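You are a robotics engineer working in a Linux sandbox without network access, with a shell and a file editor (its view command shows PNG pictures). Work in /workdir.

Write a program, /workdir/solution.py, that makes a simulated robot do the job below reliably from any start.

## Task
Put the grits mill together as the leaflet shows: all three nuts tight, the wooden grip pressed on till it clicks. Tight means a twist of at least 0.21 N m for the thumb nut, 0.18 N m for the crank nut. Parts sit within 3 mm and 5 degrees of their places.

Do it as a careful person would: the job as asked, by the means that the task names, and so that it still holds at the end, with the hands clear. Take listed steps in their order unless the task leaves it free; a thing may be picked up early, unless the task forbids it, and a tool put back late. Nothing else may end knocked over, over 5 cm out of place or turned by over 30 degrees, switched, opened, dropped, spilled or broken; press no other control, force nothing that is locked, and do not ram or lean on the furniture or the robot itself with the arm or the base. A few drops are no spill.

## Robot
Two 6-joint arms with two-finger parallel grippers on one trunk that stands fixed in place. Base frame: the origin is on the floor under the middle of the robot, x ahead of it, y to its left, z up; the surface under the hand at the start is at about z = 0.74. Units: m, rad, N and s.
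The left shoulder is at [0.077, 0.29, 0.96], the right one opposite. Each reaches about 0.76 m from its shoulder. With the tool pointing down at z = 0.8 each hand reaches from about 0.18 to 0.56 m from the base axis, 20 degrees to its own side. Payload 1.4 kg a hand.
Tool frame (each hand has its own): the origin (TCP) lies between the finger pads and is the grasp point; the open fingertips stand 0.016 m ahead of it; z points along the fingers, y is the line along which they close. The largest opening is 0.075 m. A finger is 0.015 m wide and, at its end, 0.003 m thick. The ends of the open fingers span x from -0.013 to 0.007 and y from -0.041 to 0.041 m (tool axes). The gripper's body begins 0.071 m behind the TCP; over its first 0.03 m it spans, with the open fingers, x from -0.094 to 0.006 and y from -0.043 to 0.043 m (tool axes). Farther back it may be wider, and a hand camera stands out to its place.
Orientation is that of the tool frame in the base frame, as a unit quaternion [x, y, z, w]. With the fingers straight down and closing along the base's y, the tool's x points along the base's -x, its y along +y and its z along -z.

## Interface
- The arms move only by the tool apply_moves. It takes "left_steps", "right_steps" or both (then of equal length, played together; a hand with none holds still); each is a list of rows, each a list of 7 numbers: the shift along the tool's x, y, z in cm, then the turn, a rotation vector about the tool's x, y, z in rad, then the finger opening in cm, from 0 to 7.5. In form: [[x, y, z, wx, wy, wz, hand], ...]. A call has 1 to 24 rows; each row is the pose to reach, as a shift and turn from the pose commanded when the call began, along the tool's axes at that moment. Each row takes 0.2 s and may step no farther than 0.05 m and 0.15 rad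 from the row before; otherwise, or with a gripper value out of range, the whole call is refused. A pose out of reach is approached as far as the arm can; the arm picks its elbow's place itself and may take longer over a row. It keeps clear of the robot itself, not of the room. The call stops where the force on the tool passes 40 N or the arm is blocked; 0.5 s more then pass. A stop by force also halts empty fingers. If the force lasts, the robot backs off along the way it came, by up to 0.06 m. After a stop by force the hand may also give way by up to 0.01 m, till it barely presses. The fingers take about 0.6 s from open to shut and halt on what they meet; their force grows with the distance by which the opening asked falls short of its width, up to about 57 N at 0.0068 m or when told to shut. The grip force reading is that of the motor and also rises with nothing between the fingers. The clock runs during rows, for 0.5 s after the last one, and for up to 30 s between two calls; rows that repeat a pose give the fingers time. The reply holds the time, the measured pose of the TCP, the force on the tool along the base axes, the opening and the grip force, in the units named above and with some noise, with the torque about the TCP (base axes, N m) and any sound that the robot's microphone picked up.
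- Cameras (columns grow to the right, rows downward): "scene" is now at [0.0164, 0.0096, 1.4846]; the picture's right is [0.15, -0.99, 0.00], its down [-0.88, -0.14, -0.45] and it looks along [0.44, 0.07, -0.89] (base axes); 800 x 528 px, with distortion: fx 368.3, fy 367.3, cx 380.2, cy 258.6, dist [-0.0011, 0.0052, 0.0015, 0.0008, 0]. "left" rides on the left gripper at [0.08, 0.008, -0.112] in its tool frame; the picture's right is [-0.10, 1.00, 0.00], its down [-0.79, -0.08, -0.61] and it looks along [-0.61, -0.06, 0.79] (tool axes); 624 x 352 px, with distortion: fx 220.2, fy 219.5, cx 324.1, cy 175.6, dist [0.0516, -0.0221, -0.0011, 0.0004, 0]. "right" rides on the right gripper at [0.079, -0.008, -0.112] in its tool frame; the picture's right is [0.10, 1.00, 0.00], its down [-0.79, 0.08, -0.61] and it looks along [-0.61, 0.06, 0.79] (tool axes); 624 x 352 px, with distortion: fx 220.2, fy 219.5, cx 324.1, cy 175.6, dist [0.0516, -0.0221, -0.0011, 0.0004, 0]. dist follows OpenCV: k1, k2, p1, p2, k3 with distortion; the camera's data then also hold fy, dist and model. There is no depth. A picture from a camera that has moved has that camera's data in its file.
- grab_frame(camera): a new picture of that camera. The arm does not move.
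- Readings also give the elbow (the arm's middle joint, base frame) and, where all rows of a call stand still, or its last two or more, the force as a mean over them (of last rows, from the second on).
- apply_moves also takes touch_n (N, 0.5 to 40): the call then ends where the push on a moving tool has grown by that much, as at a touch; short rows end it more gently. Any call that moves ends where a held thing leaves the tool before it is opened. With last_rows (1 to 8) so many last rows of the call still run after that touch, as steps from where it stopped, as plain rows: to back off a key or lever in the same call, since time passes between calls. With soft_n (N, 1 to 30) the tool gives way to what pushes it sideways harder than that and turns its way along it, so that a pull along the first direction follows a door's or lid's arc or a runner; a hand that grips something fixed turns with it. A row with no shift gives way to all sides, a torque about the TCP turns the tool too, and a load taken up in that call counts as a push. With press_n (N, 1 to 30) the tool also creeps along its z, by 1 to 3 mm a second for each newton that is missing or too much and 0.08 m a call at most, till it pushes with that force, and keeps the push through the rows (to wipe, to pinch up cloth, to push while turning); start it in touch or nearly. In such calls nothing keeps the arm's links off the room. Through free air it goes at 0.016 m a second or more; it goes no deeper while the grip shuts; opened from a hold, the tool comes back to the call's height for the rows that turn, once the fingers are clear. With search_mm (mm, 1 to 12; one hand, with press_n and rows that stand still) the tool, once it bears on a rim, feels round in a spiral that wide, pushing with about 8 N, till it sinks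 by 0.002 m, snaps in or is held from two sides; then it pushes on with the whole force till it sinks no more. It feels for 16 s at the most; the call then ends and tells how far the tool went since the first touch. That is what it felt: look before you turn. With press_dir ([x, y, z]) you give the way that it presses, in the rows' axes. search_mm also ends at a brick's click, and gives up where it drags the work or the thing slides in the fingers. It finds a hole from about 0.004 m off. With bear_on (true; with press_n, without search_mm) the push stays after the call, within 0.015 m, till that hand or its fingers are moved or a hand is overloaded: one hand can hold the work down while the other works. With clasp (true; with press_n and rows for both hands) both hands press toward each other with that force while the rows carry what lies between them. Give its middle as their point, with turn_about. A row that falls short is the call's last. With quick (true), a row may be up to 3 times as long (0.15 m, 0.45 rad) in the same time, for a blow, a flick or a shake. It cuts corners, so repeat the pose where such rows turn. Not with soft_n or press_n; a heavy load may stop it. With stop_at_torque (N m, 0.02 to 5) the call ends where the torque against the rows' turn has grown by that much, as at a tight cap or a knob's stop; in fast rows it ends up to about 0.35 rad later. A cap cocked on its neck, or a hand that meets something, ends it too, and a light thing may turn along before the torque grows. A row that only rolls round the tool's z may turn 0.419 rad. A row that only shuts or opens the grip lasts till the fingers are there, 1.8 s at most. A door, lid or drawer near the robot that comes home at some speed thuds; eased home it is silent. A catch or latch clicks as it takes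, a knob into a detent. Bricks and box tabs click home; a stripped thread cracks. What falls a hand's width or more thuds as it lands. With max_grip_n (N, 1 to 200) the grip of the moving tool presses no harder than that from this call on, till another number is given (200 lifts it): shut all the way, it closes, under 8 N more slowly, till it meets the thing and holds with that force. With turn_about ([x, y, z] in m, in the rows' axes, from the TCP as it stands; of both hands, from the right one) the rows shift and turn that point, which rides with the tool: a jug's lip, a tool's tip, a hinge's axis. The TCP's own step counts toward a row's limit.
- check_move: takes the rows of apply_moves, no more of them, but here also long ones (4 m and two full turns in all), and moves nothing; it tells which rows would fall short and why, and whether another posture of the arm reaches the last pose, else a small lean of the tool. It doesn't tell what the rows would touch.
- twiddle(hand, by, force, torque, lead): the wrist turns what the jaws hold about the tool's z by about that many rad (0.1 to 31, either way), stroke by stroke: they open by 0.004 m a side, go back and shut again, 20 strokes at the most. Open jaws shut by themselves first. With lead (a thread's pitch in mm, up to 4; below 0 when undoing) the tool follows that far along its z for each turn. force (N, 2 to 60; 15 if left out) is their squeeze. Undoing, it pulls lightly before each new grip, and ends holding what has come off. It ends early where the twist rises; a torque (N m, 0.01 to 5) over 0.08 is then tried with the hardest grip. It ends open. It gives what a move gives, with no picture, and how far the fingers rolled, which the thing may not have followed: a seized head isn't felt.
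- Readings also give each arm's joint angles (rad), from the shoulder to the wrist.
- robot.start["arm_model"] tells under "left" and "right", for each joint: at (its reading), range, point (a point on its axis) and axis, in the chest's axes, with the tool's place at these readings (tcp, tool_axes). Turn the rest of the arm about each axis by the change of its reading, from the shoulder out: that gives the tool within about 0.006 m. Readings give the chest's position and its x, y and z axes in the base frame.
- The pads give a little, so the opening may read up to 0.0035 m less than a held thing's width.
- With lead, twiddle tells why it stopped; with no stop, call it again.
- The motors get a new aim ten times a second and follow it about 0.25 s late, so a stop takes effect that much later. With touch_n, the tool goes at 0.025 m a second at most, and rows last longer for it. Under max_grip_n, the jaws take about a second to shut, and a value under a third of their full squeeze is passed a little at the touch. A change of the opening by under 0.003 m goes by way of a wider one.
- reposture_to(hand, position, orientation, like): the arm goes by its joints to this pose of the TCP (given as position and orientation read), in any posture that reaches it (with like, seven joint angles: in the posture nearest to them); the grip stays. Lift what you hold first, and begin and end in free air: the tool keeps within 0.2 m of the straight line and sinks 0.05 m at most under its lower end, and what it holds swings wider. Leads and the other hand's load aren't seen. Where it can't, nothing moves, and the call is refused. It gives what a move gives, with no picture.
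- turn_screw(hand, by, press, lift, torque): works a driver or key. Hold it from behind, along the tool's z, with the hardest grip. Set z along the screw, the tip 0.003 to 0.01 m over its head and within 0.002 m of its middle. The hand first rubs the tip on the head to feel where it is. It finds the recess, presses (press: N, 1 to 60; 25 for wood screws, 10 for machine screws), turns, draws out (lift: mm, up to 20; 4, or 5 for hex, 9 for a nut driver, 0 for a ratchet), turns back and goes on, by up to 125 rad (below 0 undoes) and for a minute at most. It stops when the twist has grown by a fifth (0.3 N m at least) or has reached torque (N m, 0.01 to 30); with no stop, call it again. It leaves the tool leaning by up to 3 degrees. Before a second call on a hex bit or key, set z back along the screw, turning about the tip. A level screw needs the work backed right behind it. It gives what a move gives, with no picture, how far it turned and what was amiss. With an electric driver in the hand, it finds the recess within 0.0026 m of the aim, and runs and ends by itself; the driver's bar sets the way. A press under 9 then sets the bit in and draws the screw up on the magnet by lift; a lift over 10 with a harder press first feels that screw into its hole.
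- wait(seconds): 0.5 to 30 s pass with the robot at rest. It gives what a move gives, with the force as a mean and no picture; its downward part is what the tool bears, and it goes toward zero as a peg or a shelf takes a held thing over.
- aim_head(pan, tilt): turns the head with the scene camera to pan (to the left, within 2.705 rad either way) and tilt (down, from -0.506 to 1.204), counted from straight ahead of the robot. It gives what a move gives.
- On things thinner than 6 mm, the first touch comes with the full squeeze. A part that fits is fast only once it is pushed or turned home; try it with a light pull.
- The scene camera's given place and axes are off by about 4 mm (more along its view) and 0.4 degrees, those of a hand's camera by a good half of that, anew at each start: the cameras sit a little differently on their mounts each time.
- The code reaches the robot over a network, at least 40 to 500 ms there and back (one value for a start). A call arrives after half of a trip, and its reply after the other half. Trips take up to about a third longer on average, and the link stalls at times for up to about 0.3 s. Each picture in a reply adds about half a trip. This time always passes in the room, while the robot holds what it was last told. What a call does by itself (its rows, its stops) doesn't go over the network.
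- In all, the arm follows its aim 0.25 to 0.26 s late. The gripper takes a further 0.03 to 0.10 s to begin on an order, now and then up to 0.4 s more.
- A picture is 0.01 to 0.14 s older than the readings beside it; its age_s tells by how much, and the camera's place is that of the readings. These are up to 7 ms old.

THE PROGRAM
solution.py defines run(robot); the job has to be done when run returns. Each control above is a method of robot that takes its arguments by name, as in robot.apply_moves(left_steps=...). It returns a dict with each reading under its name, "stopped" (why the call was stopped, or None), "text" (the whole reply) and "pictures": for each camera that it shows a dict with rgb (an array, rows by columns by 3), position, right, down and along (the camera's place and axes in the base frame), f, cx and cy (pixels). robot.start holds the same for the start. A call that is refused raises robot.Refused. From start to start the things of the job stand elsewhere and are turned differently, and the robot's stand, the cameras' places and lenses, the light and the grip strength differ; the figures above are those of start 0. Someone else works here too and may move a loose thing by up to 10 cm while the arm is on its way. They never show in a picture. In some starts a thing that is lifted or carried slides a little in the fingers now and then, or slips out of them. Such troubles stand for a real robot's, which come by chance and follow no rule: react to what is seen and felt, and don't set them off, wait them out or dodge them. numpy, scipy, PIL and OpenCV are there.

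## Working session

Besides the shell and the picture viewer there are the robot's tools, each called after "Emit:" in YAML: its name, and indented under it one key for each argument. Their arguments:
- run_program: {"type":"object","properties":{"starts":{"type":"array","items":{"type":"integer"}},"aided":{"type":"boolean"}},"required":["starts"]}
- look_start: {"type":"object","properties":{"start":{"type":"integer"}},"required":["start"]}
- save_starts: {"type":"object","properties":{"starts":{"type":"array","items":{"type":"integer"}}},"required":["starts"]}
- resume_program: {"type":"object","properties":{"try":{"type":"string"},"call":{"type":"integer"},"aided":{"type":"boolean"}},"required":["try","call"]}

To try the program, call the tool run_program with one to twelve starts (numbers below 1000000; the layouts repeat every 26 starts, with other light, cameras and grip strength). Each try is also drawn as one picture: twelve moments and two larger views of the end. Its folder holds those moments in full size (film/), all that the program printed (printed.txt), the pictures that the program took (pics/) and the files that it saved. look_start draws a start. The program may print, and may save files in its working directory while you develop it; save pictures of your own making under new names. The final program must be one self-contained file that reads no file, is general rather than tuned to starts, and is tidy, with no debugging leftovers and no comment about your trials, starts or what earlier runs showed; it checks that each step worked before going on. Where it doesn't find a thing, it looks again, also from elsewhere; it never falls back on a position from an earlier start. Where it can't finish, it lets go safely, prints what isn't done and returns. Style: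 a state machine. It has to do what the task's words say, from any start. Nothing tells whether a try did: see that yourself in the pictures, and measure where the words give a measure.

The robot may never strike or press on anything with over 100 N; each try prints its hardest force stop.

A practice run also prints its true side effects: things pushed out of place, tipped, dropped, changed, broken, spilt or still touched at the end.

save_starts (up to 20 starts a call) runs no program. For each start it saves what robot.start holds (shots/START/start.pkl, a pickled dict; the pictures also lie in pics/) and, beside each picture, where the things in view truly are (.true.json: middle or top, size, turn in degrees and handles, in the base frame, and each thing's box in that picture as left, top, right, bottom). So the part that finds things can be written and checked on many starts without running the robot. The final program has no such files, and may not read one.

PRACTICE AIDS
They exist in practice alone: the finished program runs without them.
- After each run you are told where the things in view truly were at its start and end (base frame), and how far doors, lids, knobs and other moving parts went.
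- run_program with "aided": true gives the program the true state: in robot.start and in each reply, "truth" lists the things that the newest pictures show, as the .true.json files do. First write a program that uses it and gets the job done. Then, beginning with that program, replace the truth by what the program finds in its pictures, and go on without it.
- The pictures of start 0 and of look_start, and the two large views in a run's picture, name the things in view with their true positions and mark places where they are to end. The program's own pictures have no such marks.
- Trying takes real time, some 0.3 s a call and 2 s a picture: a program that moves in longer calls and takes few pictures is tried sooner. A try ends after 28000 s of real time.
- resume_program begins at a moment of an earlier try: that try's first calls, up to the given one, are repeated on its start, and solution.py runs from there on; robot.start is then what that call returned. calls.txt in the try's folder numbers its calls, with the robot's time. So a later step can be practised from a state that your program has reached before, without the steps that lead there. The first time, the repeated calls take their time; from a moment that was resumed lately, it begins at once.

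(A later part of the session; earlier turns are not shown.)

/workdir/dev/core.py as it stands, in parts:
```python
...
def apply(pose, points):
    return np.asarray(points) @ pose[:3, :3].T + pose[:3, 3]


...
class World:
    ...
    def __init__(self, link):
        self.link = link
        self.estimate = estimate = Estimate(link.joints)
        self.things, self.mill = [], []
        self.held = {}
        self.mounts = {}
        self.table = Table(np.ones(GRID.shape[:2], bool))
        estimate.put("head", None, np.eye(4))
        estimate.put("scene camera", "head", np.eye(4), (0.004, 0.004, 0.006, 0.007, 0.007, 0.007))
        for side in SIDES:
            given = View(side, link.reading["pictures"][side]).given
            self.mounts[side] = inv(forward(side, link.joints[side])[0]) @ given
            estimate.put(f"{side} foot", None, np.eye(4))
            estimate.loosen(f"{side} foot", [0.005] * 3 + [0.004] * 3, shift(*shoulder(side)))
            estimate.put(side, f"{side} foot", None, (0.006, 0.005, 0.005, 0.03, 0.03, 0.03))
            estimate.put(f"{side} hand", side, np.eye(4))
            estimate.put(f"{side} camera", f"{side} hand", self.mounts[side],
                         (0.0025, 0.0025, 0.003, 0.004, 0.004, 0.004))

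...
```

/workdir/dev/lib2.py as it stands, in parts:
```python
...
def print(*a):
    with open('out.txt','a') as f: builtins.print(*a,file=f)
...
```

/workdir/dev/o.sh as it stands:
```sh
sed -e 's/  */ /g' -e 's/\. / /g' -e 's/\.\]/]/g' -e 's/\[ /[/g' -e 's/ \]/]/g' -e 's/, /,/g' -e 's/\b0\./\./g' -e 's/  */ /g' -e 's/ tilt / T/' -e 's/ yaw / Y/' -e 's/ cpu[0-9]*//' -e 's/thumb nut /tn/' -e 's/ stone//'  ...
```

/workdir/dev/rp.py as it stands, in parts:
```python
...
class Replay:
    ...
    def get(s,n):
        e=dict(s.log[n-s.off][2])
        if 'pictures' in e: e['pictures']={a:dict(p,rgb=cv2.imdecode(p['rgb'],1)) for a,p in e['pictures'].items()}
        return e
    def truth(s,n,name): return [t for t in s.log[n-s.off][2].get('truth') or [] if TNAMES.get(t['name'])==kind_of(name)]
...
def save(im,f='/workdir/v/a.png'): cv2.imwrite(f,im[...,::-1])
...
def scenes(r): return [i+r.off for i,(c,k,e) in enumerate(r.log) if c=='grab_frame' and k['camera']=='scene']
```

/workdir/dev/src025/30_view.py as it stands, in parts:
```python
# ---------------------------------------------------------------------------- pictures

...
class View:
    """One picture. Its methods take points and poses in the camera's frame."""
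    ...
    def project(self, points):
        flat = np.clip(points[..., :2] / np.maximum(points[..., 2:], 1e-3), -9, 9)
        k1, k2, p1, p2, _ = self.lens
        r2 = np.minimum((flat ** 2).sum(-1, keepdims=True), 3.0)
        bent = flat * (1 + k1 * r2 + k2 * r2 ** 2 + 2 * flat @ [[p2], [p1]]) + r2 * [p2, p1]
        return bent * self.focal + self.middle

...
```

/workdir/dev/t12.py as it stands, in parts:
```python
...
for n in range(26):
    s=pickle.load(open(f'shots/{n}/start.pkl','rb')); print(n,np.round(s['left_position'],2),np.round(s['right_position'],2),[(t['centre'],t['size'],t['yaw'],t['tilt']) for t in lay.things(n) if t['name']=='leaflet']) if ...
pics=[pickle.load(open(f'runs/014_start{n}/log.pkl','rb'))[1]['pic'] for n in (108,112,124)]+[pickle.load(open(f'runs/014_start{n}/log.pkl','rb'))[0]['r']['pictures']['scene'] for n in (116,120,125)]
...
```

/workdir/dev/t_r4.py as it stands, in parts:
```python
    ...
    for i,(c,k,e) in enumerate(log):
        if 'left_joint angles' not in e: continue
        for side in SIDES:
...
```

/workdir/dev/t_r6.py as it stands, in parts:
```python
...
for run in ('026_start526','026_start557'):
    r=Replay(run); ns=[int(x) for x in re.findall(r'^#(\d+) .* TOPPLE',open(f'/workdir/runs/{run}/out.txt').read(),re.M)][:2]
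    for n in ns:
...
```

Emit:
run_program:
  starts: [531,520,526,530,532,534,552,546,525,527,533,529]
  aided: true

```text
start 531: the program ran to its end; ended at 401 s after 152 calls; force stops 0; side effects: none; picture: runs/027_start531/film.png
truly, at the start (base frame, m): grits mill base middle [0.399, 0.052, 0.789], turned -85.0 degrees; meal pan middle [0.507, 0.36, 0.761], turned -68.0 degrees; bed stone middle [0.359, 0.47, 0.765], turned -9.0 degrees; mill spindle middle [0.449, 0.249, 0.821], turned -92.0 degrees; runner stone middle [0.224, 0.245, 0.769], turned -41.0 degrees; stone case middle [0.442, -0.305, 0.779], turned -85.0 degrees; hopper middle [0.23, -0.001, 0.767], turned 117.0 degrees; mill crank middle [0.374, -0.123, 0.763], turned -60.0 degrees; thumb nut middle [0.203, 0.131, 0.747], turned 108.0 degrees; thumb nut middle [0.521, -0.112, 0.747], turned 160.0 degrees; crank nut middle [0.168, -0.373, 0.748], turned -90.0 degrees; crank grip middle [0.228, -0.287, 0.77], turned -113.0 degrees; white board middle [0.381, 0.331, 0.76], turned -92.0 degrees; white board middle [0.345, -0.255, 0.745], turned -90.0 degrees; leaflet middle [0.684, 0.037, 0.873], turned -97.0 degrees
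truly, at the end (base frame, m): grits mill base middle [0.399, 0.052, 0.789], turned -85.0 degrees; meal pan middle [0.507, 0.36, 0.761], turned -68.0 degrees; bed stone middle [0.399, 0.052, 0.791], turned -87.0 degrees; mill spindle middle [0.281, -0.016, 0.747], turned -15.0 degrees; runner stone middle [0.224, 0.245, 0.768], turned -41.0 degrees; stone case middle [0.442, -0.305, 0.779], turned -85.0 degrees; hopper middle [0.23, -0.001, 0.767], turned 117.0 degrees; mill crank middle [0.375, -0.121, 0.763], turned -66.0 degrees; thumb nut middle [0.203, 0.131, 0.747], turned 108.0 degrees; crank grip middle [0.228, -0.287, 0.77], turned -113.0 degrees; white board middle [0.345, -0.255, 0.745], turned -90.0 degrees; white board middle [0.381, 0.331, 0.76], turned -92.0 degrees
t401 todo bed stone spindle crank | bed stone in | spindle: it is nowhere to be seen | debug stop

start 520: the program ran to its end; ended at 542 s after 211 calls; force stops 0; side effects: none; picture: runs/027_start520/film.png
truly, at the start (base frame, m): grits mill base middle [0.347, 0.074, 0.789], turned -34.0 degrees; meal pan middle [0.474, 0.516, 0.761], turned 105.0 degrees; bed stone middle [0.317, 0.49, 0.767], turned 29.0 degrees; mill spindle middle [0.474, 0.313, 0.821], turned -89.0 degrees; runner stone middle [0.277, 0.324, 0.769], turned -77.0 degrees; stone case middle [0.483, -0.205, 0.779], turned -90.0 degrees; hopper middle [0.361, -0.27, 0.777], turned 153.0 degrees; mill crank middle [0.246, -0.216, 0.764], turned -89.0 degrees; thumb nut middle [0.344, -0.382, 0.747], turned 30.0 degrees; thumb nut middle [0.57, -0.164, 0.747], turned -134.0 degrees; crank nut middle [0.212, -0.122, 0.748], turned 1.0 degrees; crank grip middle [0.271, -0.326, 0.77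], turned 6.0 degrees; white board middle [0.395, -0.205, 0.745], turned -90.0 degrees; white board middle [0.402, 0.392, 0.76], turned -89.0 degrees; leaflet middle [0.734, 0.133, 0.873], turned -82.0 degrees
truly, at the end (base frame, m): grits mill base middle [0.347, 0.074, 0.789], turned -34.0 degrees; meal pan middle [0.474, 0.516, 0.761], turned 105.0 degrees; bed stone middle [0.347, 0.073, 0.791], turned -33.0 degrees; mill spindle middle [0.574, 0.015, 0.747], turned 135.0 degrees; runner stone middle [0.277, 0.324, 0.769], turned -77.0 degrees; stone case middle [0.483, -0.205, 0.779], turned -90.0 degrees; hopper middle [0.361, -0.27, 0.777], turned 153.0 degrees; mill crank middle [0.246, -0.216, 0.764], turned -89.0 degrees; thumb nut middle [0.344, -0.382, 0.747], turned 30.0 degrees; thumb nut middle [0.57, -0.164, 0.747], turned -134.0 degrees; crank nut middle [0.212, -0.122, 0.748], turned 1.0 degrees; crank grip middle [0.271, -0.326, 0.77], turned 6.0 degrees; white board middle [0.402, 0.392, 0.76], turned -89.0 degrees; white board middle [0.395, -0.205, 0.745], turned -90.0 degrees
t542 todo bed stone spindle crank | bed stone in | spindle: it is nowhere to be seen | debug stop

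start 526: the program ran to its end; ended at 383 s after 145 calls; force stops 0; side effects: none; picture: runs/027_start526/film.png
truly, at the start (base frame, m): grits mill base middle [0.398, 0.07, 0.789], turned -130.0 degrees; meal pan middle [0.532, 0.441, 0.76], turned -60.0 degrees; bed stone middle [0.292, 0.496, 0.767], turned -173.0 degrees; mill spindle middle [0.444, 0.298, 0.821], turned -90.0 degrees; runner stone middle [0.292, 0.317, 0.769], turned -90.0 degrees; stone case middle [0.447, -0.201, 0.779], turned 85.0 degrees; hopper middle [0.21, -0.098, 0.767], turned -103.0 degrees; mill crank middle [0.275, -0.44, 0.754], turned 122.0 degrees; thumb nut middle [0.342, -0.089, 0.747], turned 11.0 degrees; thumb nut middle [0.297, -0.261, 0.757], turned 177.0 degrees; crank nut middle [0.273, -0.361, 0.758], turned 163.0 degrees; crank grip middle [0.406, -0.402, 0.752], turned 176.0 degrees; white board middle [0.345, -0.255, 0.745], turned -90.0 degrees; white board middle [0.375, 0.378, 0.76], turned -90.0 degrees; leaflet middle [0.718, 0.071, 0.873], turned -79.0 degrees
truly, at the end (base frame, m): grits mill base middle [0.398, 0.07, 0.789], turned -130.0 degrees; meal pan middle [0.532, 0.441, 0.76], turned -60.0 degrees; bed stone middle [0.397, 0.07, 0.791], turned 111.0 degrees; mill spindle middle [0.348, 0.622, 0.747], turned -25.0 degrees; runner stone middle [0.292, 0.317, 0.769], turned -90.0 degrees; stone case middle [0.447, -0.201, 0.779], turned 85.0 degrees; hopper middle [0.21, -0.098, 0.767], turned -103.0 degrees; mill crank middle [0.275, -0.44, 0.754], turned 122.0 degrees; thumb nut middle [0.342, -0.089, 0.747], turned 11.0 degrees; thumb nut middle [0.297, -0.261, 0.757], turned 177.0 degrees; crank nut middle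 [0.273, -0.361, 0.758], turned 163.0 degrees; crank grip middle [0.406, -0.402, 0.752], turned 176.0 degrees; white board middle [0.375, 0.378, 0.76], turned -90.0 degrees; white board middle [0.345, -0.255, 0.745], turned -90.0 degrees
t383 todo bed stone spindle crank | bed stone in | patch the left arm stopped: stopped in row 4 (left hand): the arm was  | spindle: no grasp brings the spindle on | spindle: no grasp brings the spindle on | spindle: no grasp brings the spindle on | spindle: no grasp brings the spindle on | spindle: no grasp brings the spindle on | spindle: no grasp brings the spindle on | spindle: no grasp brings the spindle on | spindle: no grasp brings the spindle on | spindle: no grasp brings the spindle on | Not done: spindle, crank

start 530: the program ran to its end; ended at 402 s after 162 calls; force stops 0; side effects: none; picture: runs/027_start530/film.png
truly, at the start (base frame, m): grits mill base middle [0.38, 0.108, 0.789], turned 139.0 degrees; meal pan middle [0.597, 0.451, 0.76], turned -10.0 degrees; bed stone middle [0.378, 0.608, 0.762], turned -45.0 degrees; mill spindle middle [0.482, 0.336, 0.821], turned -102.0 degrees; runner stone middle [0.388, 0.468, 0.769], turned -104.0 degrees; stone case middle [0.496, -0.238, 0.779], turned -79.0 degrees; hopper middle [0.32, -0.389, 0.767], turned -14.0 degrees; mill crank middle [0.3, -0.175, 0.764], turned -93.0 degrees; thumb nut middle [0.334, -0.049, 0.747], turned -165.0 degrees; thumb nut middle [0.234, -0.162, 0.749], turned 36.0 degrees; crank nut middle [0.213, 0.031, 0.748], turned -22.0 degrees; crank grip middle [0.343, -0.202, 0.77], turned -167.0 degrees; white board middle [0.395, -0.205, 0.745], turned -90.0 degrees; white board middle [0.43, 0.429,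 0.76], turned -102.0 degrees
truly, at the end (base frame, m): grits mill base middle [0.38, 0.108, 0.789], turned 139.0 degrees; meal pan middle [0.597, 0.451, 0.76], turned -10.0 degrees; bed stone middle [0.38, 0.108, 0.791], turned -97.0 degrees; mill spindle middle [0.46, 0.074, 0.761], turned -159.0 degrees; runner stone middle [0.388, 0.468, 0.769], turned -104.0 degrees; stone case middle [0.43, -0.192, 0.779], turned -84.0 degrees; hopper middle [0.32, -0.389, 0.767], turned -14.0 degrees; mill crank middle [0.3, -0.175, 0.764], turned -93.0 degrees; thumb nut middle [0.334, -0.049, 0.747], turned -165.0 degrees; thumb nut middle [0.234, -0.162, 0.749], turned 36.0 degrees; crank nut middle [0.213, 0.031, 0.748], turned -22.0 degrees; crank grip middle [0.343, -0.202, 0.77], turned -167.0 degrees; white board middle [0.395, -0.205, 0.745], turned -90.0 degrees; white board middle [0.43, 0.429, 0.76], turned -102.0 degrees
t402 todo bed stone spindle crank | bed stone in | debug stop

start 532: the program ran to its end; ended at 400 s after 177 calls; force stops 0; side effects: none; picture: runs/027_start532/film.png
truly, at the start (base frame, m): grits mill base middle [0.408, -0.045, 0.789], turned 178.0 degrees; meal pan middle [0.652, 0.285, 0.758], turned 96.0 degrees; bed stone middle [0.37, 0.429, 0.764], turned 169.0 degrees; mill spindle middle [0.54, 0.189, 0.821], turned -95.0 degrees; runner stone middle [0.339, 0.211, 0.769], turned -98.0 degrees; stone case middle [0.614, -0.395, 0.779], turned 82.0 degrees; hopper middle [0.588, -0.034, 0.767], turned -28.0 degrees; mill crank middle [0.421, -0.182, 0.754], turned -174.0 degrees; thumb nut middle [0.329, -0.236, 0.754], turned 86.0 degrees; thumb nut middle [0.393, -0.531, 0.747], turned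 153.0 degrees; crank nut middle [0.338, -0.494, 0.748], turned 138.0 degrees; crank grip middle [0.457, -0.364, 0.77], turned 102.0 degrees; white board middle [0.498, -0.364, 0.745], turned -94.0 degrees; white board middle [0.477, 0.275, 0.76], turned -95.0 degrees
truly, at the end (base frame, m): grits mill base middle [0.408, -0.045, 0.789], turned 178.0 degrees; meal pan middle [0.652, 0.285, 0.758], turned 96.0 degrees; bed stone middle [0.409, -0.045, 0.791], turned 60.0 degrees; mill spindle middle [0.495, 0.37, 0.757], turned -29.0 degrees; runner stone middle [0.339, 0.211, 0.769], turned -98.0 degrees; stone case middle [0.614, -0.395, 0.779], turned 82.0 degrees; hopper middle [0.588, -0.034, 0.767], turned -28.0 degrees; mill crank middle [0.421, -0.182, 0.754], turned -174.0 degrees; thumb nut middle [0.329, -0.236, 0.754], turned 86.0 degrees; thumb nut middle [0.393, -0.531, 0.747], turned 153.0 degrees; crank nut middle [0.338, -0.494, 0.748], turned 138.0 degrees; crank grip middle [0.457, -0.364, 0.77], turned 102.0 degrees; white board middle [0.498, -0.364, 0.745], turned -94.0 degrees; white board middle [0.477, 0.275, 0.76], turned -95.0 degrees
t400 todo bed stone spindle crank | bed stone in | spindle: no grasp brings the spindle on | spindle: no grasp brings the spindle on | spindle: no grasp brings the spindle on | spindle: no grasp brings the spindle on | spindle: no grasp brings the spindle on | spindle: no grasp brings the spindle on | spindle: no grasp brings the spindle on | spindle: no grasp brings the spindle on | spindle: no grasp brings the spindle on | Not done: spindle, crank | debug stop

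start 534: the program ran to its end; ended at 439 s after 250 calls; force stops 0; side effects: mill spindle is still touched; picture: runs/027_start534/film.png
truly, at the start (base frame, m): grits mill base middle [0.394, 0.074, 0.789], turned -177.0 degrees; meal pan middle [0.608, 0.074, 0.751], turned 76.0 degrees; bed stone middle [0.684, 0.339, 0.763], turned 166.0 degrees; mill spindle middle [0.576, 0.264, 0.821], turned -88.0 degrees; runner stone middle [0.478, 0.307, 0.769], turned -60.0 degrees; stone case middle [0.574, -0.377, 0.779], turned 64.0 degrees; hopper middle [0.531, -0.197, 0.777], turned -43.0 degrees; mill crank middle [0.383, -0.277, 0.764], turned -169.0 degrees; thumb nut middle [0.405, -0.105, 0.747], turned 93.0 degrees; thumb nut middle [0.302, -0.086, 0.747], turned 32.0 degrees; crank nut middle [0.384, -0.409, 0.748], turned -121.0 degrees; crank grip middle [0.442, -0.435, 0.76], turned 40.0 degrees; white board middle [0.495, -0.255, 0.745], turned -90.0 degrees; white board middle [0.503, 0.342, 0.76], turned -88.0 degrees
truly, at the end (base frame, m): grits mill base middle [0.394, 0.074, 0.789], turned -177.0 degrees; meal pan middle [0.608, 0.074, 0.751], turned 76.0 degrees; bed stone middle [0.394, 0.074, 0.791], turned 122.0 degrees; mill spindle middle [0.392, 0.085, 0.865], turned 38.0 degrees; runner stone middle [0.478, 0.307, 0.769], turned -60.0 degrees; stone case middle [0.574, -0.377, 0.779], turned 64.0 degrees; hopper middle [0.531, -0.197, 0.777], turned -43.0 degrees; mill crank middle [0.383, -0.277, 0.764], turned -169.0 degrees; thumb nut middle [0.405, -0.105, 0.747], turned 93.0 degrees; thumb nut middle [0.302, -0.086, 0.747], turned 32.0 degrees; white board middle [0.503, 0.342, 0.76], turned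 -88.0 degrees; white board middle [0.495, -0.255, 0.745], turned -90.0 degrees; leaflet middle [0.813, 0.006, 0.873], turned -90.0 degrees
t439 todo bed stone spindle crank | bed stone in | spindle: it does not go on | debug stop

start 552: the program ran to its end; ended at 408 s after 162 calls; force stops 0; side effects: none; picture: runs/027_start552/film.png
truly, at the start (base frame, m): grits mill base middle [0.398, 0.07, 0.789], turned -130.0 degrees; meal pan middle [0.532, 0.441, 0.76], turned -60.0 degrees; bed stone middle [0.292, 0.496, 0.767], turned -173.0 degrees; mill spindle middle [0.444, 0.298, 0.821], turned -90.0 degrees; runner stone middle [0.292, 0.317, 0.769], turned -90.0 degrees; stone case middle [0.447, -0.201, 0.779], turned 85.0 degrees; hopper middle [0.21, -0.098, 0.767], turned -103.0 degrees; mill crank middle [0.275, -0.44, 0.754], turned 122.0 degrees; thumb nut middle [0.342, -0.089, 0.747], turned 11.0 degrees; thumb nut middle [0.297, -0.261, 0.757], turned 177.0 degrees; crank nut middle [0.273, -0.361, 0.758], turned 163.0 degrees; crank grip middle [0.406, -0.402, 0.752], turned 176.0 degrees; white board middle [0.345, -0.255, 0.745], turned -90.0 degrees; white board middle [0.375, 0.378, 0.76], turned -90.0 degrees
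truly, at the end (base frame, m): grits mill base middle [0.398, 0.07, 0.789], turned -130.0 degrees; meal pan middle [0.532, 0.441, 0.76], turned -60.0 degrees; bed stone middle [0.398, 0.07, 0.791], turned 112.0 degrees; mill spindle middle [0.498, 0.179, 0.747], turned -163.0 degrees; runner stone middle [0.292, 0.317, 0.769], turned -90.0 degrees; stone case middle [0.447, -0.201, 0.779], turned 85.0 degrees; hopper middle [0.21, -0.098, 0.767], turned -103.0 degrees; mill crank middle [0.275, -0.44, 0.754], turned 122.0 degrees; thumb nut middle [0.342, -0.089, 0.747], turned 11.0 degrees; thumb nut middle [0.297, -0.261, 0.757], turned 177.0 degrees; crank nut middle [0.273, -0.361, 0.758], turned 163.0 degrees; crank grip middle [0.406, -0.402, 0.752], turned 176.0 degrees; leaflet middle [0.718, 0.071, 0.873], turned -79.0 degrees; white board middle [0.375, 0.378, 0.76], turned -90.0 degrees; white board middle [0.345, -0.255, 0.745], turned -90.0 degrees
t407 todo bed stone spindle crank | bed stone in | spindle: it is nowhere to be seen | debug stop

start 546: the program ran to its end; ended at 401 s after 161 calls; force stops 0; side effects: none; picture: runs/027_start546/film.png
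truly, at the start (base frame, m): grits mill base middle [0.347, 0.074, 0.789], turned -34.0 degrees; meal pan middle [0.474, 0.516, 0.761], turned 105.0 degrees; bed stone middle [0.317, 0.49, 0.767], turned 29.0 degrees; mill spindle middle [0.474, 0.313, 0.821], turned -89.0 degrees; runner stone middle [0.277, 0.324, 0.769], turned -77.0 degrees; stone case middle [0.483, -0.205, 0.779], turned -90.0 degrees; hopper middle [0.361, -0.27, 0.777], turned 153.0 degrees; mill crank middle [0.246, -0.216, 0.764], turned -89.0 degrees; thumb nut middle [0.344, -0.382, 0.747], turned 30.0 degrees; thumb nut middle [0.57, -0.164, 0.747], turned -134.0 degrees; crank nut middle [0.212, -0.122, 0.748], turned 1.0 degrees; crank grip middle [0.271, -0.326, 0.77], turned 6.0 degrees; white board middle [0.395, -0.205, 0.745], turned -90.0 degrees; white board middle [0.402, 0.392, 0.76], turned -89.0 degrees
truly, at the end (base frame, m): grits mill base middle [0.347, 0.074, 0.789], turned -34.0 degrees; meal pan middle [0.474, 0.516, 0.761], turned 105.0 degrees; bed stone middle [0.347, 0.074, 0.791], turned -35.0 degrees; mill spindle middle [0.46, 0.115, 0.747], turned 25.0 degrees; runner stone middle [0.277, 0.324, 0.769], turned -77.0 degrees; stone case middle [0.483, -0.205, 0.779], turned -90.0 degrees; hopper middle [0.361, -0.27, 0.777], turned 153.0 degrees; mill crank middle [0.246, -0.216, 0.764], turned -89.0 degrees; thumb nut middle [0.344, -0.382, 0.747], turned 30.0 degrees; thumb nut middle [0.57, -0.164, 0.747], turned -134.0 degrees; crank nut middle [0.212, -0.122, 0.748], turned 1.0 degrees; crank grip middle [0.271, -0.326, 0.77], turned 6.0 degrees; leaflet middle [0.734, 0.133, 0.873], turned -82.0 degrees; white board middle [0.402, 0.392, 0.76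], turned -89.0 degrees; white board middle [0.395, -0.205, 0.745], turned -90.0 degrees
t401 todo bed stone spindle crank | bed stone in | spindle: no grasp brings the spindle on | spindle: no grasp brings the spindle on | spindle: no grasp brings the spindle on | spindle: no grasp brings the spindle on | spindle: no grasp brings the spindle on | spindle: no grasp brings the spindle on | debug stop

start 525: the program ran to its end; ended at 405 s after 173 calls; force stops 0; side effects: none; picture: runs/027_start525/film.png
truly, at the start (base frame, m): grits mill base middle [0.492, -0.003, 0.789], turned 180.0 degrees; meal pan middle [0.547, 0.444, 0.761], turned 161.0 degrees; bed stone middle [0.295, 0.37, 0.767], turned -125.0 degrees; mill spindle middle [0.54, 0.282, 0.821], turned -71.0 degrees; runner stone middle [0.41, 0.23, 0.769], turned 162.0 degrees; stone case middle [0.568, -0.297, 0.779], turned 96.0 degrees; hopper middle [0.315, -0.076, 0.767], turned 137.0 degrees; mill crank middle [0.494, -0.122, 0.762], turned 16.0 degrees; thumb nut middle [0.258, -0.248, 0.747], turned 4.0 degrees; thumb nut middle [0.319, -0.19, 0.757], turned 14.0 degrees; crank nut middle [0.321, -0.434, 0.748], turned 114.0 degrees; crank grip middle [0.303, -0.28, 0.77], turned 159.0 degrees; white board middle [0.445, -0.255, 0.745], turned -90.0 degrees; white board middle [0.448, 0.335, 0.76], turned -71.0 degrees
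truly, at the end (base frame, m): grits mill base middle [0.492, -0.003, 0.789], turned 180.0 degrees; bed stone middle [0.295, 0.37, 0.767], turned -125.0 degrees; mill spindle middle [0.54, 0.282, 0.821], turned -71.0 degrees; runner stone middle [0.41, 0.23, 0.769], turned 162.0 degrees; stone case middle [0.568, -0.297, 0.779], turned 96.0 degrees; hopper middle [0.315, -0.076, 0.767], turned 137.0 degrees; mill crank middle [0.316, 0.057, 0.751], turned 165.0 degrees; thumb nut middle [0.258, -0.248, 0.747], turned 4.0 degrees; thumb nut middle [0.319, -0.19, 0.757], turned 14.0 degrees; crank nut middle [0.321, -0.434, 0.748], turned 114.0 degrees; crank grip middle [0.303, -0.28, 0.77], turned 159.0 degrees; white board middle [0.448, 0.335, 0.76], turned -71.0 degrees; white board middle [0.445, -0.255, 0.745], turned -90.0 degrees
t405 todo crank | T24 | T0 | T101 | T0 | T90 | T0 | T90 | T0 | T89 | debug stop

start 527: the program ran to its end; ended at 319 s after 128 calls; force stops 0; side effects: none; picture: runs/027_start527/film.png
truly, at the start (base frame, m): grits mill base middle [0.537, 0.069, 0.789], turned -29.0 degrees; meal pan middle [0.612, 0.434, 0.761], turned 23.0 degrees; bed stone middle [0.334, 0.483, 0.765], turned -115.0 degrees; mill spindle middle [0.544, 0.301, 0.821], turned -97.0 degrees; runner stone middle [0.321, 0.318, 0.769], turned -123.0 degrees; stone case middle [0.612, -0.256, 0.777], turned -17.0 degrees; hopper middle [0.317, -0.233, 0.777], turned 72.0 degrees; mill crank middle [0.38, -0.381, 0.754], turned 70.0 degrees; thumb nut middle [0.359, -0.137, 0.757], turned 16.0 degrees; thumb nut middle [0.263, -0.075, 0.747], turned -34.0 degrees; crank nut middle [0.384, 0.049, 0.748], turned 4.0 degrees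; crank grip middle [0.296, -0.379, 0.76], turned -62.0 degrees; white board middle [0.445, -0.205, 0.745], turned -90.0 degrees; white board middle [0.484, 0.389, 0.76], turned -97.0 degrees
truly, at the end (base frame, m): grits mill base middle [0.537, 0.069, 0.789], turned -29.0 degrees; meal pan middle [0.612, 0.434, 0.761], turned 23.0 degrees; bed stone middle [0.334, 0.483, 0.765], turned -115.0 degrees; mill spindle middle [0.544, 0.301, 0.821], turned -97.0 degrees; runner stone middle [0.321, 0.318, 0.769], turned -123.0 degrees; stone case middle [0.612, -0.256, 0.777], turned -17.0 degrees; hopper middle [0.317, -0.233, 0.777], turned 72.0 degrees; mill crank middle [0.348, 0.167, 0.751], turned -75.0 degrees; thumb nut middle [0.359, -0.137, 0.757], turned 16.0 degrees; thumb nut middle [0.263, -0.075, 0.747], turned -34.0 degrees; crank nut middle [0.384, 0.049, 0.748], turned 4.0 degrees; crank grip middle [0.296, -0.379, 0.76], turned -62.0 degrees; white board middle [0.484, 0.389, 0.76], turned -97.0 degrees; white board middle [0.445, -0.205, 0.745], turned -90.0 degrees
t319 todo crank | T3 | crank: the fingers do not have it | T0 | T0 | T89 | T0 | crank: the left arm stopped: out of reach | crank: the left arm stopped: out of reach | crank: the left arm stopped: out of reach | crank: the left arm stopped: out of reach | crank: the left arm stopped: out of reach | crank: the left arm stopped: out of reach | crank: the left arm stopped: out of reach | crank: the left arm stopped: out of reach | crank: the left arm stopped: out of reach | Not done: crank

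start 533: the program ran to its end; ended at 407 s after 177 calls; force stops 0; side effects: none; picture: runs/027_start533/film.png
truly, at the start (base frame, m): grits mill base middle [0.445, 0.14, 0.789], turned 2.0 degrees; meal pan middle [0.603, 0.597, 0.761], turned 43.0 degrees; bed stone middle [0.352, 0.439, 0.764], turned -76.0 degrees; runner stone middle [0.508, 0.338, 0.767], turned 9.0 degrees; stone case middle [0.59, -0.085, 0.779], turned 82.0 degrees; hopper middle [0.393, -0.029, 0.777], turned 61.0 degrees; mill crank middle [0.369, -0.259, 0.764], turned 110.0 degrees; thumb nut middle [0.327, 0.272, 0.747], turned -11.0 degrees; thumb nut middle [0.606, -0.216, 0.757], turned 111.0 degrees; crank nut middle [0.524, -0.234, 0.758], turned -8.0 degrees; crank grip middle [0.357, -0.172, 0.77], turned 12.0 degrees; white board middle [0.515, 0.477, 0.76], turned -82.0 degrees; white board middle [0.494, -0.15, 0.745], turned -91.0 degrees
truly, at the end (base frame, m): grits mill base middle [0.445, 0.14, 0.789], turned 2.0 degrees; meal pan middle [0.603, 0.597, 0.761], turned 43.0 degrees; bed stone middle [0.352, 0.439, 0.764], turned -76.0 degrees; mill spindle middle [0.596, 0.407, 0.821], turned -82.0 degrees; runner stone middle [0.508, 0.338, 0.767], turned 9.0 degrees; stone case middle [0.59, -0.085, 0.779], turned 82.0 degrees; hopper middle [0.393, -0.029, 0.777], turned 61.0 degrees; mill crank middle [0.447, -0.357, 0.754], turned 119.0 degrees; thumb nut middle [0.327, 0.272, 0.747], turned -11.0 degrees; thumb nut middle [0.606, -0.216, 0.757], turned 111.0 degrees; crank nut middle [0.524, -0.234, 0.758], turned -8.0 degrees; crank grip middle [0.357, -0.172, 0.77], turned 12.0 degrees; white board middle [0.494, -0.15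, 0.745], turned -91.0 degrees
t407 todo crank | T0 | T90 | T0 | T90 | T0 | T88 | T90 | T90 | T0 | crank: the right arm stopped: stopped in row 11 (right hand): the held | T0 | debug stop

start 529: the program ran to its end; ended at 409 s after 157 calls; force stops 0; side effects: none; picture: runs/027_start529/film.png
truly, at the start (base frame, m): grits mill base middle [0.574, 0.024, 0.789], turned -117.0 degrees; meal pan middle [0.561, 0.426, 0.761], turned -82.0 degrees; bed stone middle [0.383, 0.403, 0.767], turned -173.0 degrees; mill spindle middle [0.571, 0.263, 0.821], turned -86.0 degrees; runner stone middle [0.465, 0.24, 0.769], turned -145.0 degrees; stone case middle [0.62, -0.239, 0.779], turned -115.0 degrees; hopper middle [0.369, 0.081, 0.767], turned -164.0 degrees; mill crank middle [0.494, -0.41, 0.76], turned 138.0 degrees; thumb nut middle [0.464, -0.269, 0.757], turned 24.0 degrees; thumb nut middle [0.403, -0.274, 0.757], turned -95.0 degrees; crank nut middle [0.404, -0.068, 0.748], turned -7.0 degrees; crank grip middle [0.413, -0.397, 0.76], turned -128.0 degrees; white board middle [0.495, -0.255, 0.745], turned -90.0 degrees; white board middle [0.496, 0.339, 0.76], turned -86.0 degrees
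truly, at the end (base frame, m): grits mill base middle [0.574, 0.024, 0.789], turned -117.0 degrees; meal pan middle [0.561, 0.426, 0.761], turned -82.0 degrees; bed stone middle [0.383, 0.403, 0.767], turned -173.0 degrees; mill spindle middle [0.571, 0.263, 0.821], turned -86.0 degrees; runner stone middle [0.465, 0.24, 0.769], turned -145.0 degrees; stone case middle [0.62, -0.239, 0.779], turned -115.0 degrees; hopper middle [0.369, 0.081, 0.767], turned -164.0 degrees; mill crank middle [0.308, -0.037, 0.751], turned -106.0 degrees; thumb nut middle [0.464, -0.269, 0.757], turned 24.0 degrees; thumb nut middle [0.403, -0.274, 0.757], turned -95.0 degrees; crank nut middle [0.404, -0.068, 0.748], turned -7.0 degrees; crank grip middle [0.413, -0.397, 0.76], turned -128.0 degrees; white board middle [0.495, -0.255, 0.745], turned -90.0 degrees
t409 todo crank | T8 | T89 | T0 | T0 | crank: the fingers do not have it | T16 | crank: the fingers do not have it | T90 | T0 | debug stop
```

```bash
cd /workdir/dev; sh o.sh 027_start527 230 | grep -B8 -A7 -m1 "out of reach"; sh o.sh 027_start534 110 | grep "rec.*spindle\|hold spindle\|plan" | tail -5;  sh o.sh 027_start534 110 | grep -A8 -m1 "INSERT spindle"
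cat > t_r9.py <<'E'
from rp import *
import re
r=Replay('027_start527'); n=int(re.findall(r'! (\d+) .*out of reach',open('/workdir/runs/027_start527/out.txt').read())[0])
for k in range(n-2,n+4): c,kw,e=r.log[k]; print(k,c,np.delete(e.get('left_joint angles',[0]*7),2),e.get('left_position'),[l[:420] for l in e.get('text','').split('\n') if 'reach' in l])
ims=[]
for st in (531,520,526,530,532,534,552,546):
    run=f'027_start{st}'; r=Replay(run); txt=open(f'/workdir/runs/{run}/out.txt').read(); txt=txt[txt.index('PICK spindle'):]
    recs=re.findall(r'rec (\d+) (\w) spindle (\w)\w+ ?(e\[.*?\])?',txt); print(st,' '.join(f"{a}{b}{c}{re.sub(r'[ .]+',',',d)}" for a,b,c,d in recs[:9]))
    n=int(recs[0][0]); n=[s for s in scenes(r) if s>=n-5][0]; v=View('scene camera',r.get(n)['pictures']['scene']); t=r.truth(n,'spindle')
    p=v.project(apply(inv(v.given),t[0]['centre'])) if t else (400,260)
    ims.append(cv2.resize(cv2.getRectSubPix(r.get(n)['pictures']['scene']['rgb'],(140,140),tuple(map(float,p))),None,fx=2,fy=2,interpolation=cv2.INTER_CUBIC))
save(np.vstack([np.hstack(ims[:4]),np.hstack(ims[4:8])]))
E
python t_r9.py; sed -n 1,56p src/30_view.py; grep -n "def likeness" -A16 src/30_view.py; grep -n "def support" -A14 src/30_view.py
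```

```text
 rec 97 l crank True e[7 -7 0] T0/0 Y-19/-19
>>> T0
#97 t270 PICK crank
 plan left .76 False [36.1 20.3 75.4]
 look 99 l bae64 crk68 e[7 -7 0] T0/0 Y-19/-19
 hold crank 6.6 50.5 [-.6 -.7 -.6 2.4 -3.6 -.5] e[6 -7 0] T0/0 Y-19/-19
#103 t284 SET_DOWN crank
 look 106 l bae66 crk80 e[7 -8 -0] T77/76 Y-75/-75
 ! 112 left hand out of reach,approached as far as the arm can: row 5 (row 5: the arm would meet the robot's body; short by .006 m and .0 rad)
>>> crank: the left arm stopped: out of reach
#112 t302 RECOVER crank
 ! 114 left hand out of reach,approached as far as the arm can: row 1 (row 1: the arm would meet the robot's body; short by .006 m and .0 rad)
>>> crank: the left arm stopped: out of reach
#114 t304 RECOVER crank
 ! 116 left hand out of reach,approached as far as the arm can: row 2 (row 2: the arm would meet the robot's body; short by .014 m and .017 rad)
>>> crank: the left arm stopped: out of reach
 hold spindle 10.8 57.9 [.2 -.2 -.4 -.6 3.2 -1.1] e[5 -4 -0] T0/0 Y-88/-88
 rec 89 s spindle True e[-3 -2 3] T90/84 Y0/-177
 rec 93 r spindle True e[1 -3 3] T90/84 Y-1/-177
 plan right 1.2 True [39.6 7.1 76]
 hold spindle 11.1 58.3 [0 -1 -.6 2.2 .4 1.8] e[-4 -3 4] T90/85 Y-1/-179
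#100 t212 INSERT spindle
 look 103 r bae68 spe45 est[3.4 .8 80.6] true[1.2 3.9 83.5] T1/4 Y-57/49
 mill est[3.4 .8 80.6] true[1.2 3.9 83.5] T1/4 Y-57/49
 lower .073 est[-.2 -.5 70.7] true[-4.7 5.3 74.5] T0/4 Y-58/49
 look 106 r bae68 spe50 est[-2.3 2.1 71.4] true[-4.7 5.3 74.5] T1/4 Y-58/49
 mill est[-2.3 2.1 71.4] true[-4.7 5.3 74.5] T1/4 Y-58/49
 land .068 [0 0] est[-.6 0 63.1] true[-2.7 5.2 68.5] T1/4 Y-58/49
 passed True est[-.6 0 63.1] true[-2.7 5.2 68.5] T1/4 Y-58/49
 look 113 r bae69 spe47 est[-1 1.5 70.9] true[-2.8 4.2 74.5] T1/5 Y-59/48
110 apply_moves [ 0.777  0.475  2.436 -0.23   2.246  0.82 ] [0.3488, 0.1267, 0.756] []
111 apply_moves [ 0.775  0.475  2.436 -0.23   2.246  0.82 ] [0.3491, 0.1272, 0.7559] []
112 apply_moves [ 0.857  0.346  2.464 -0.07   2.278  0.911] [0.3238, 0.12, 0.7807] ["left hand out of reach, approached as far as the arm can: row 5 (row 5: the arm would meet the robot's body; short by 0.006 m and 0.0 rad)"]
113 reposture_to [ 0.857  0.346  2.463 -0.066  2.278  0.913] [0.3233, 0.1203, 0.7804] []
114 apply_moves [ 0.857  0.346  2.463 -0.066  2.278  0.913] [0.3233, 0.1203, 0.7805] ["left hand out of reach, approached as far as the arm can: row 1 (row 1: the arm would meet the robot's body; short by 0.006 m and 0.0 rad)"]
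115 reposture_to [ 0.857  0.346  2.463 -0.066  2.278  0.913] [0.3233, 0.1203, 0.7804] []
531 68sF 72rF 74rF 76rF 82lF 88rF 94lF 99rF 104lF
520 94sF 98lF 104rF 106rF 112lF 114lF 119rF 121rF 123rTe[-396,-48,1,]
526 92sTe[-1,-7,1,] 95lTe[,0,-0,1,] 101lTe[3,3,1,] 104sTe[,0,-6,1,] 107lTe[2,2,1,] 113lTe[2,4,1,] 119lTe[4,6,1,] 125lTe[3,5,1,] 128sTe[-1,-7,1,]
530 102sF 106lF 112rF 114rF 120lF 122lF 128rF 130rF 132rF
532 106sTe[2,2,1,] 110lTe[,1,1,-0,] 118lTe[,1,1,-0,] 122sTe[2,2,1,] 126lTe[,2,1,-2,] 134lTe[,1,1,-1,] 142lTe[,1,1,-1,] 150lTe[,1,1,-2,] 154sTe[2,2,1,]
534 89sTe[-3,-2,3,] 93rTe[,1,-3,3,]
552 88sF 92lF 94lF 96lF 102rF 104rF 110lF 112lF 114lF
546 91sTe[,6,-5,1,] 95lTe[,9,-3,0,] 103lTe[10,-6,1,] 107sTe[,7,-5,1,] 111lTe[10,-6,1,] 119lTe[12,-6,0,] 127lTe[14,-6,-2,] 135lF 137lTe[12,-5,1,]
# ---------------------------------------------------------------------------- pictures

Outline = namedtuple("Outline", "points pixels normals weights")


def paint(canvas, polygons, values):
    for polygon, value in zip(np.round(np.multiply(polygons, 8)).astype(np.int32), values):
        cv2.fillConvexPoly(canvas, polygon, float(value), shift=3)
    return canvas


def facing(shape, pose):
    """Which quads of a shape face a camera, in whose frame it has this pose."""
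    return ((shape.quads[:, 0] - inv(pose)[:3, 3]) * shape.normals).sum(1) < 0


class View:
    """One picture. Its methods take points and poses in the camera's frame."""

    def __init__(self, camera, picture):
        self.camera = camera
        self.focal = np.array([picture["f"], picture.get("fy", picture["f"])])
        self.middle = np.array([picture["cx"], picture["cy"]])
        self.lens = np.array(picture.get("dist", np.zeros(5)), float)
        left, _, right = np.linalg.svd(np.c_[picture["right"], picture["down"], picture["along"]])
        self.given = shift(*picture["position"])
        self.given[:3, :3] = left @ right
        self.image = cv2.GaussianBlur(np.asarray(picture["rgb"], np.float32), (0, 0), 0.5)
        self.size = np.array(self.image.shape[1::-1])
        self.cover = np.full(self.image.shape[:2], 9, np.float32)   # depth of what is in the way
        self.white = np.zeros(3, np.float32)
        self.colour_maps = {}
        self.scores = {}        # how well it bears out each thing that was fitted to it

    def project(self, points):
        flat = np.clip(points[..., :2] / np.maximum(points[..., 2:], 1e-3), -9, 9)
        k1, k2, p1, p2, _ = self.lens
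        r2 = np.minimum((flat ** 2).sum(-1, keepdims=True), 3.0)
        bent = flat * (1 + k1 * r2 + k2 * r2 ** 2 + 2 * flat @ [[p2], [p1]]) + r2 * [p2, p1]
        return bent * self.focal + self.middle

    def ray(self, pixel):
        ray = np.r_[(pixel - self.middle) / self.focal, 1]
        for _ in range(4):
            ray[:2] += (pixel - self.project(ray)) / self.focal
        return ray

    def sample(self, image, pixels):
        spot = np.clip(np.round(pixels).astype(int), 0, self.size - 1)
        return image[spot[..., 1], spot[..., 0]]

    def shows(self, points):
        pixels = self.project(points)
        inside = ((pixels > 3) & (pixels < self.size - 4)).all(-1) & (points[..., 2] > 0.02)
        return inside & (points[..., 2] < self.sample(self.cover, pixels))

80:    def likeness(self, colour):
81-        """How well each pixel has a colour, from 0 to 1."""
82-        if colour not in self.colour_maps:
83-            red, blue, light = cv2.split(self.tones - self.white)
84-            tests = zip((red, blue, light, red + blue), COLOURS[colour], (0.03, 0.035, 0.15, 0.035))
85-            off = sum(((tone - tone.clip(*span)) / leeway) ** 2 for tone, span, leeway in tests)
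86-            self.colour_maps[colour] = np.exp(-off)
87-        return self.colour_maps[colour]
88-
89-    @cached_property
90-    def edge_maps(self):
91-        """How plainly an edge runs near each pixel, for eight directions of its normal."""
92-        soft = cv2.GaussianBlur(self.image, (0, 0), 0.7)
93-        down, right = np.gradient(soft, axis=(0, 1)) / (soft.mean(2, keepdims=True) + 25)
94-        power = (down ** 2 + right ** 2).sum(2) + 1e-9
95-        maps = []
96-        for angle in around(8, PI):
156:    def support(self, outline):
157-        """How much of an outline the picture bears out, and how much there is of it."""
158-        if len(outline.points) == 0:
159-            return 0.0, 0.0
160-        offsets, strength = self.edges_near(outline, 2)
161-        return (strength * np.exp(-offsets ** 2)).max(1) @ outline.weights, outline.weights.sum()
162-
163-    def colour_match(self, shape, pose, reach):
164-        """The shape's colour inside its outline less that outside, for each shift up to reach."""
165-        front = facing(shape, pose)
166-        pixels = np.clip(self.project(apply(pose, shape.quads[front])), -50, self.size + 50)
167-        low = pixels.min((0, 1)).astype(int) - 6
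168-        size = pixels.max((0, 1)).astype(int) + 7 - low
169-        drawn = paint(np.zeros(size[::-1], np.uint8), pixels - low, 1 + shape.is_trim[front])
170-        inside = (drawn == 1) & (cv2.erode(drawn, np.ones((2, 2))) > 0)
```

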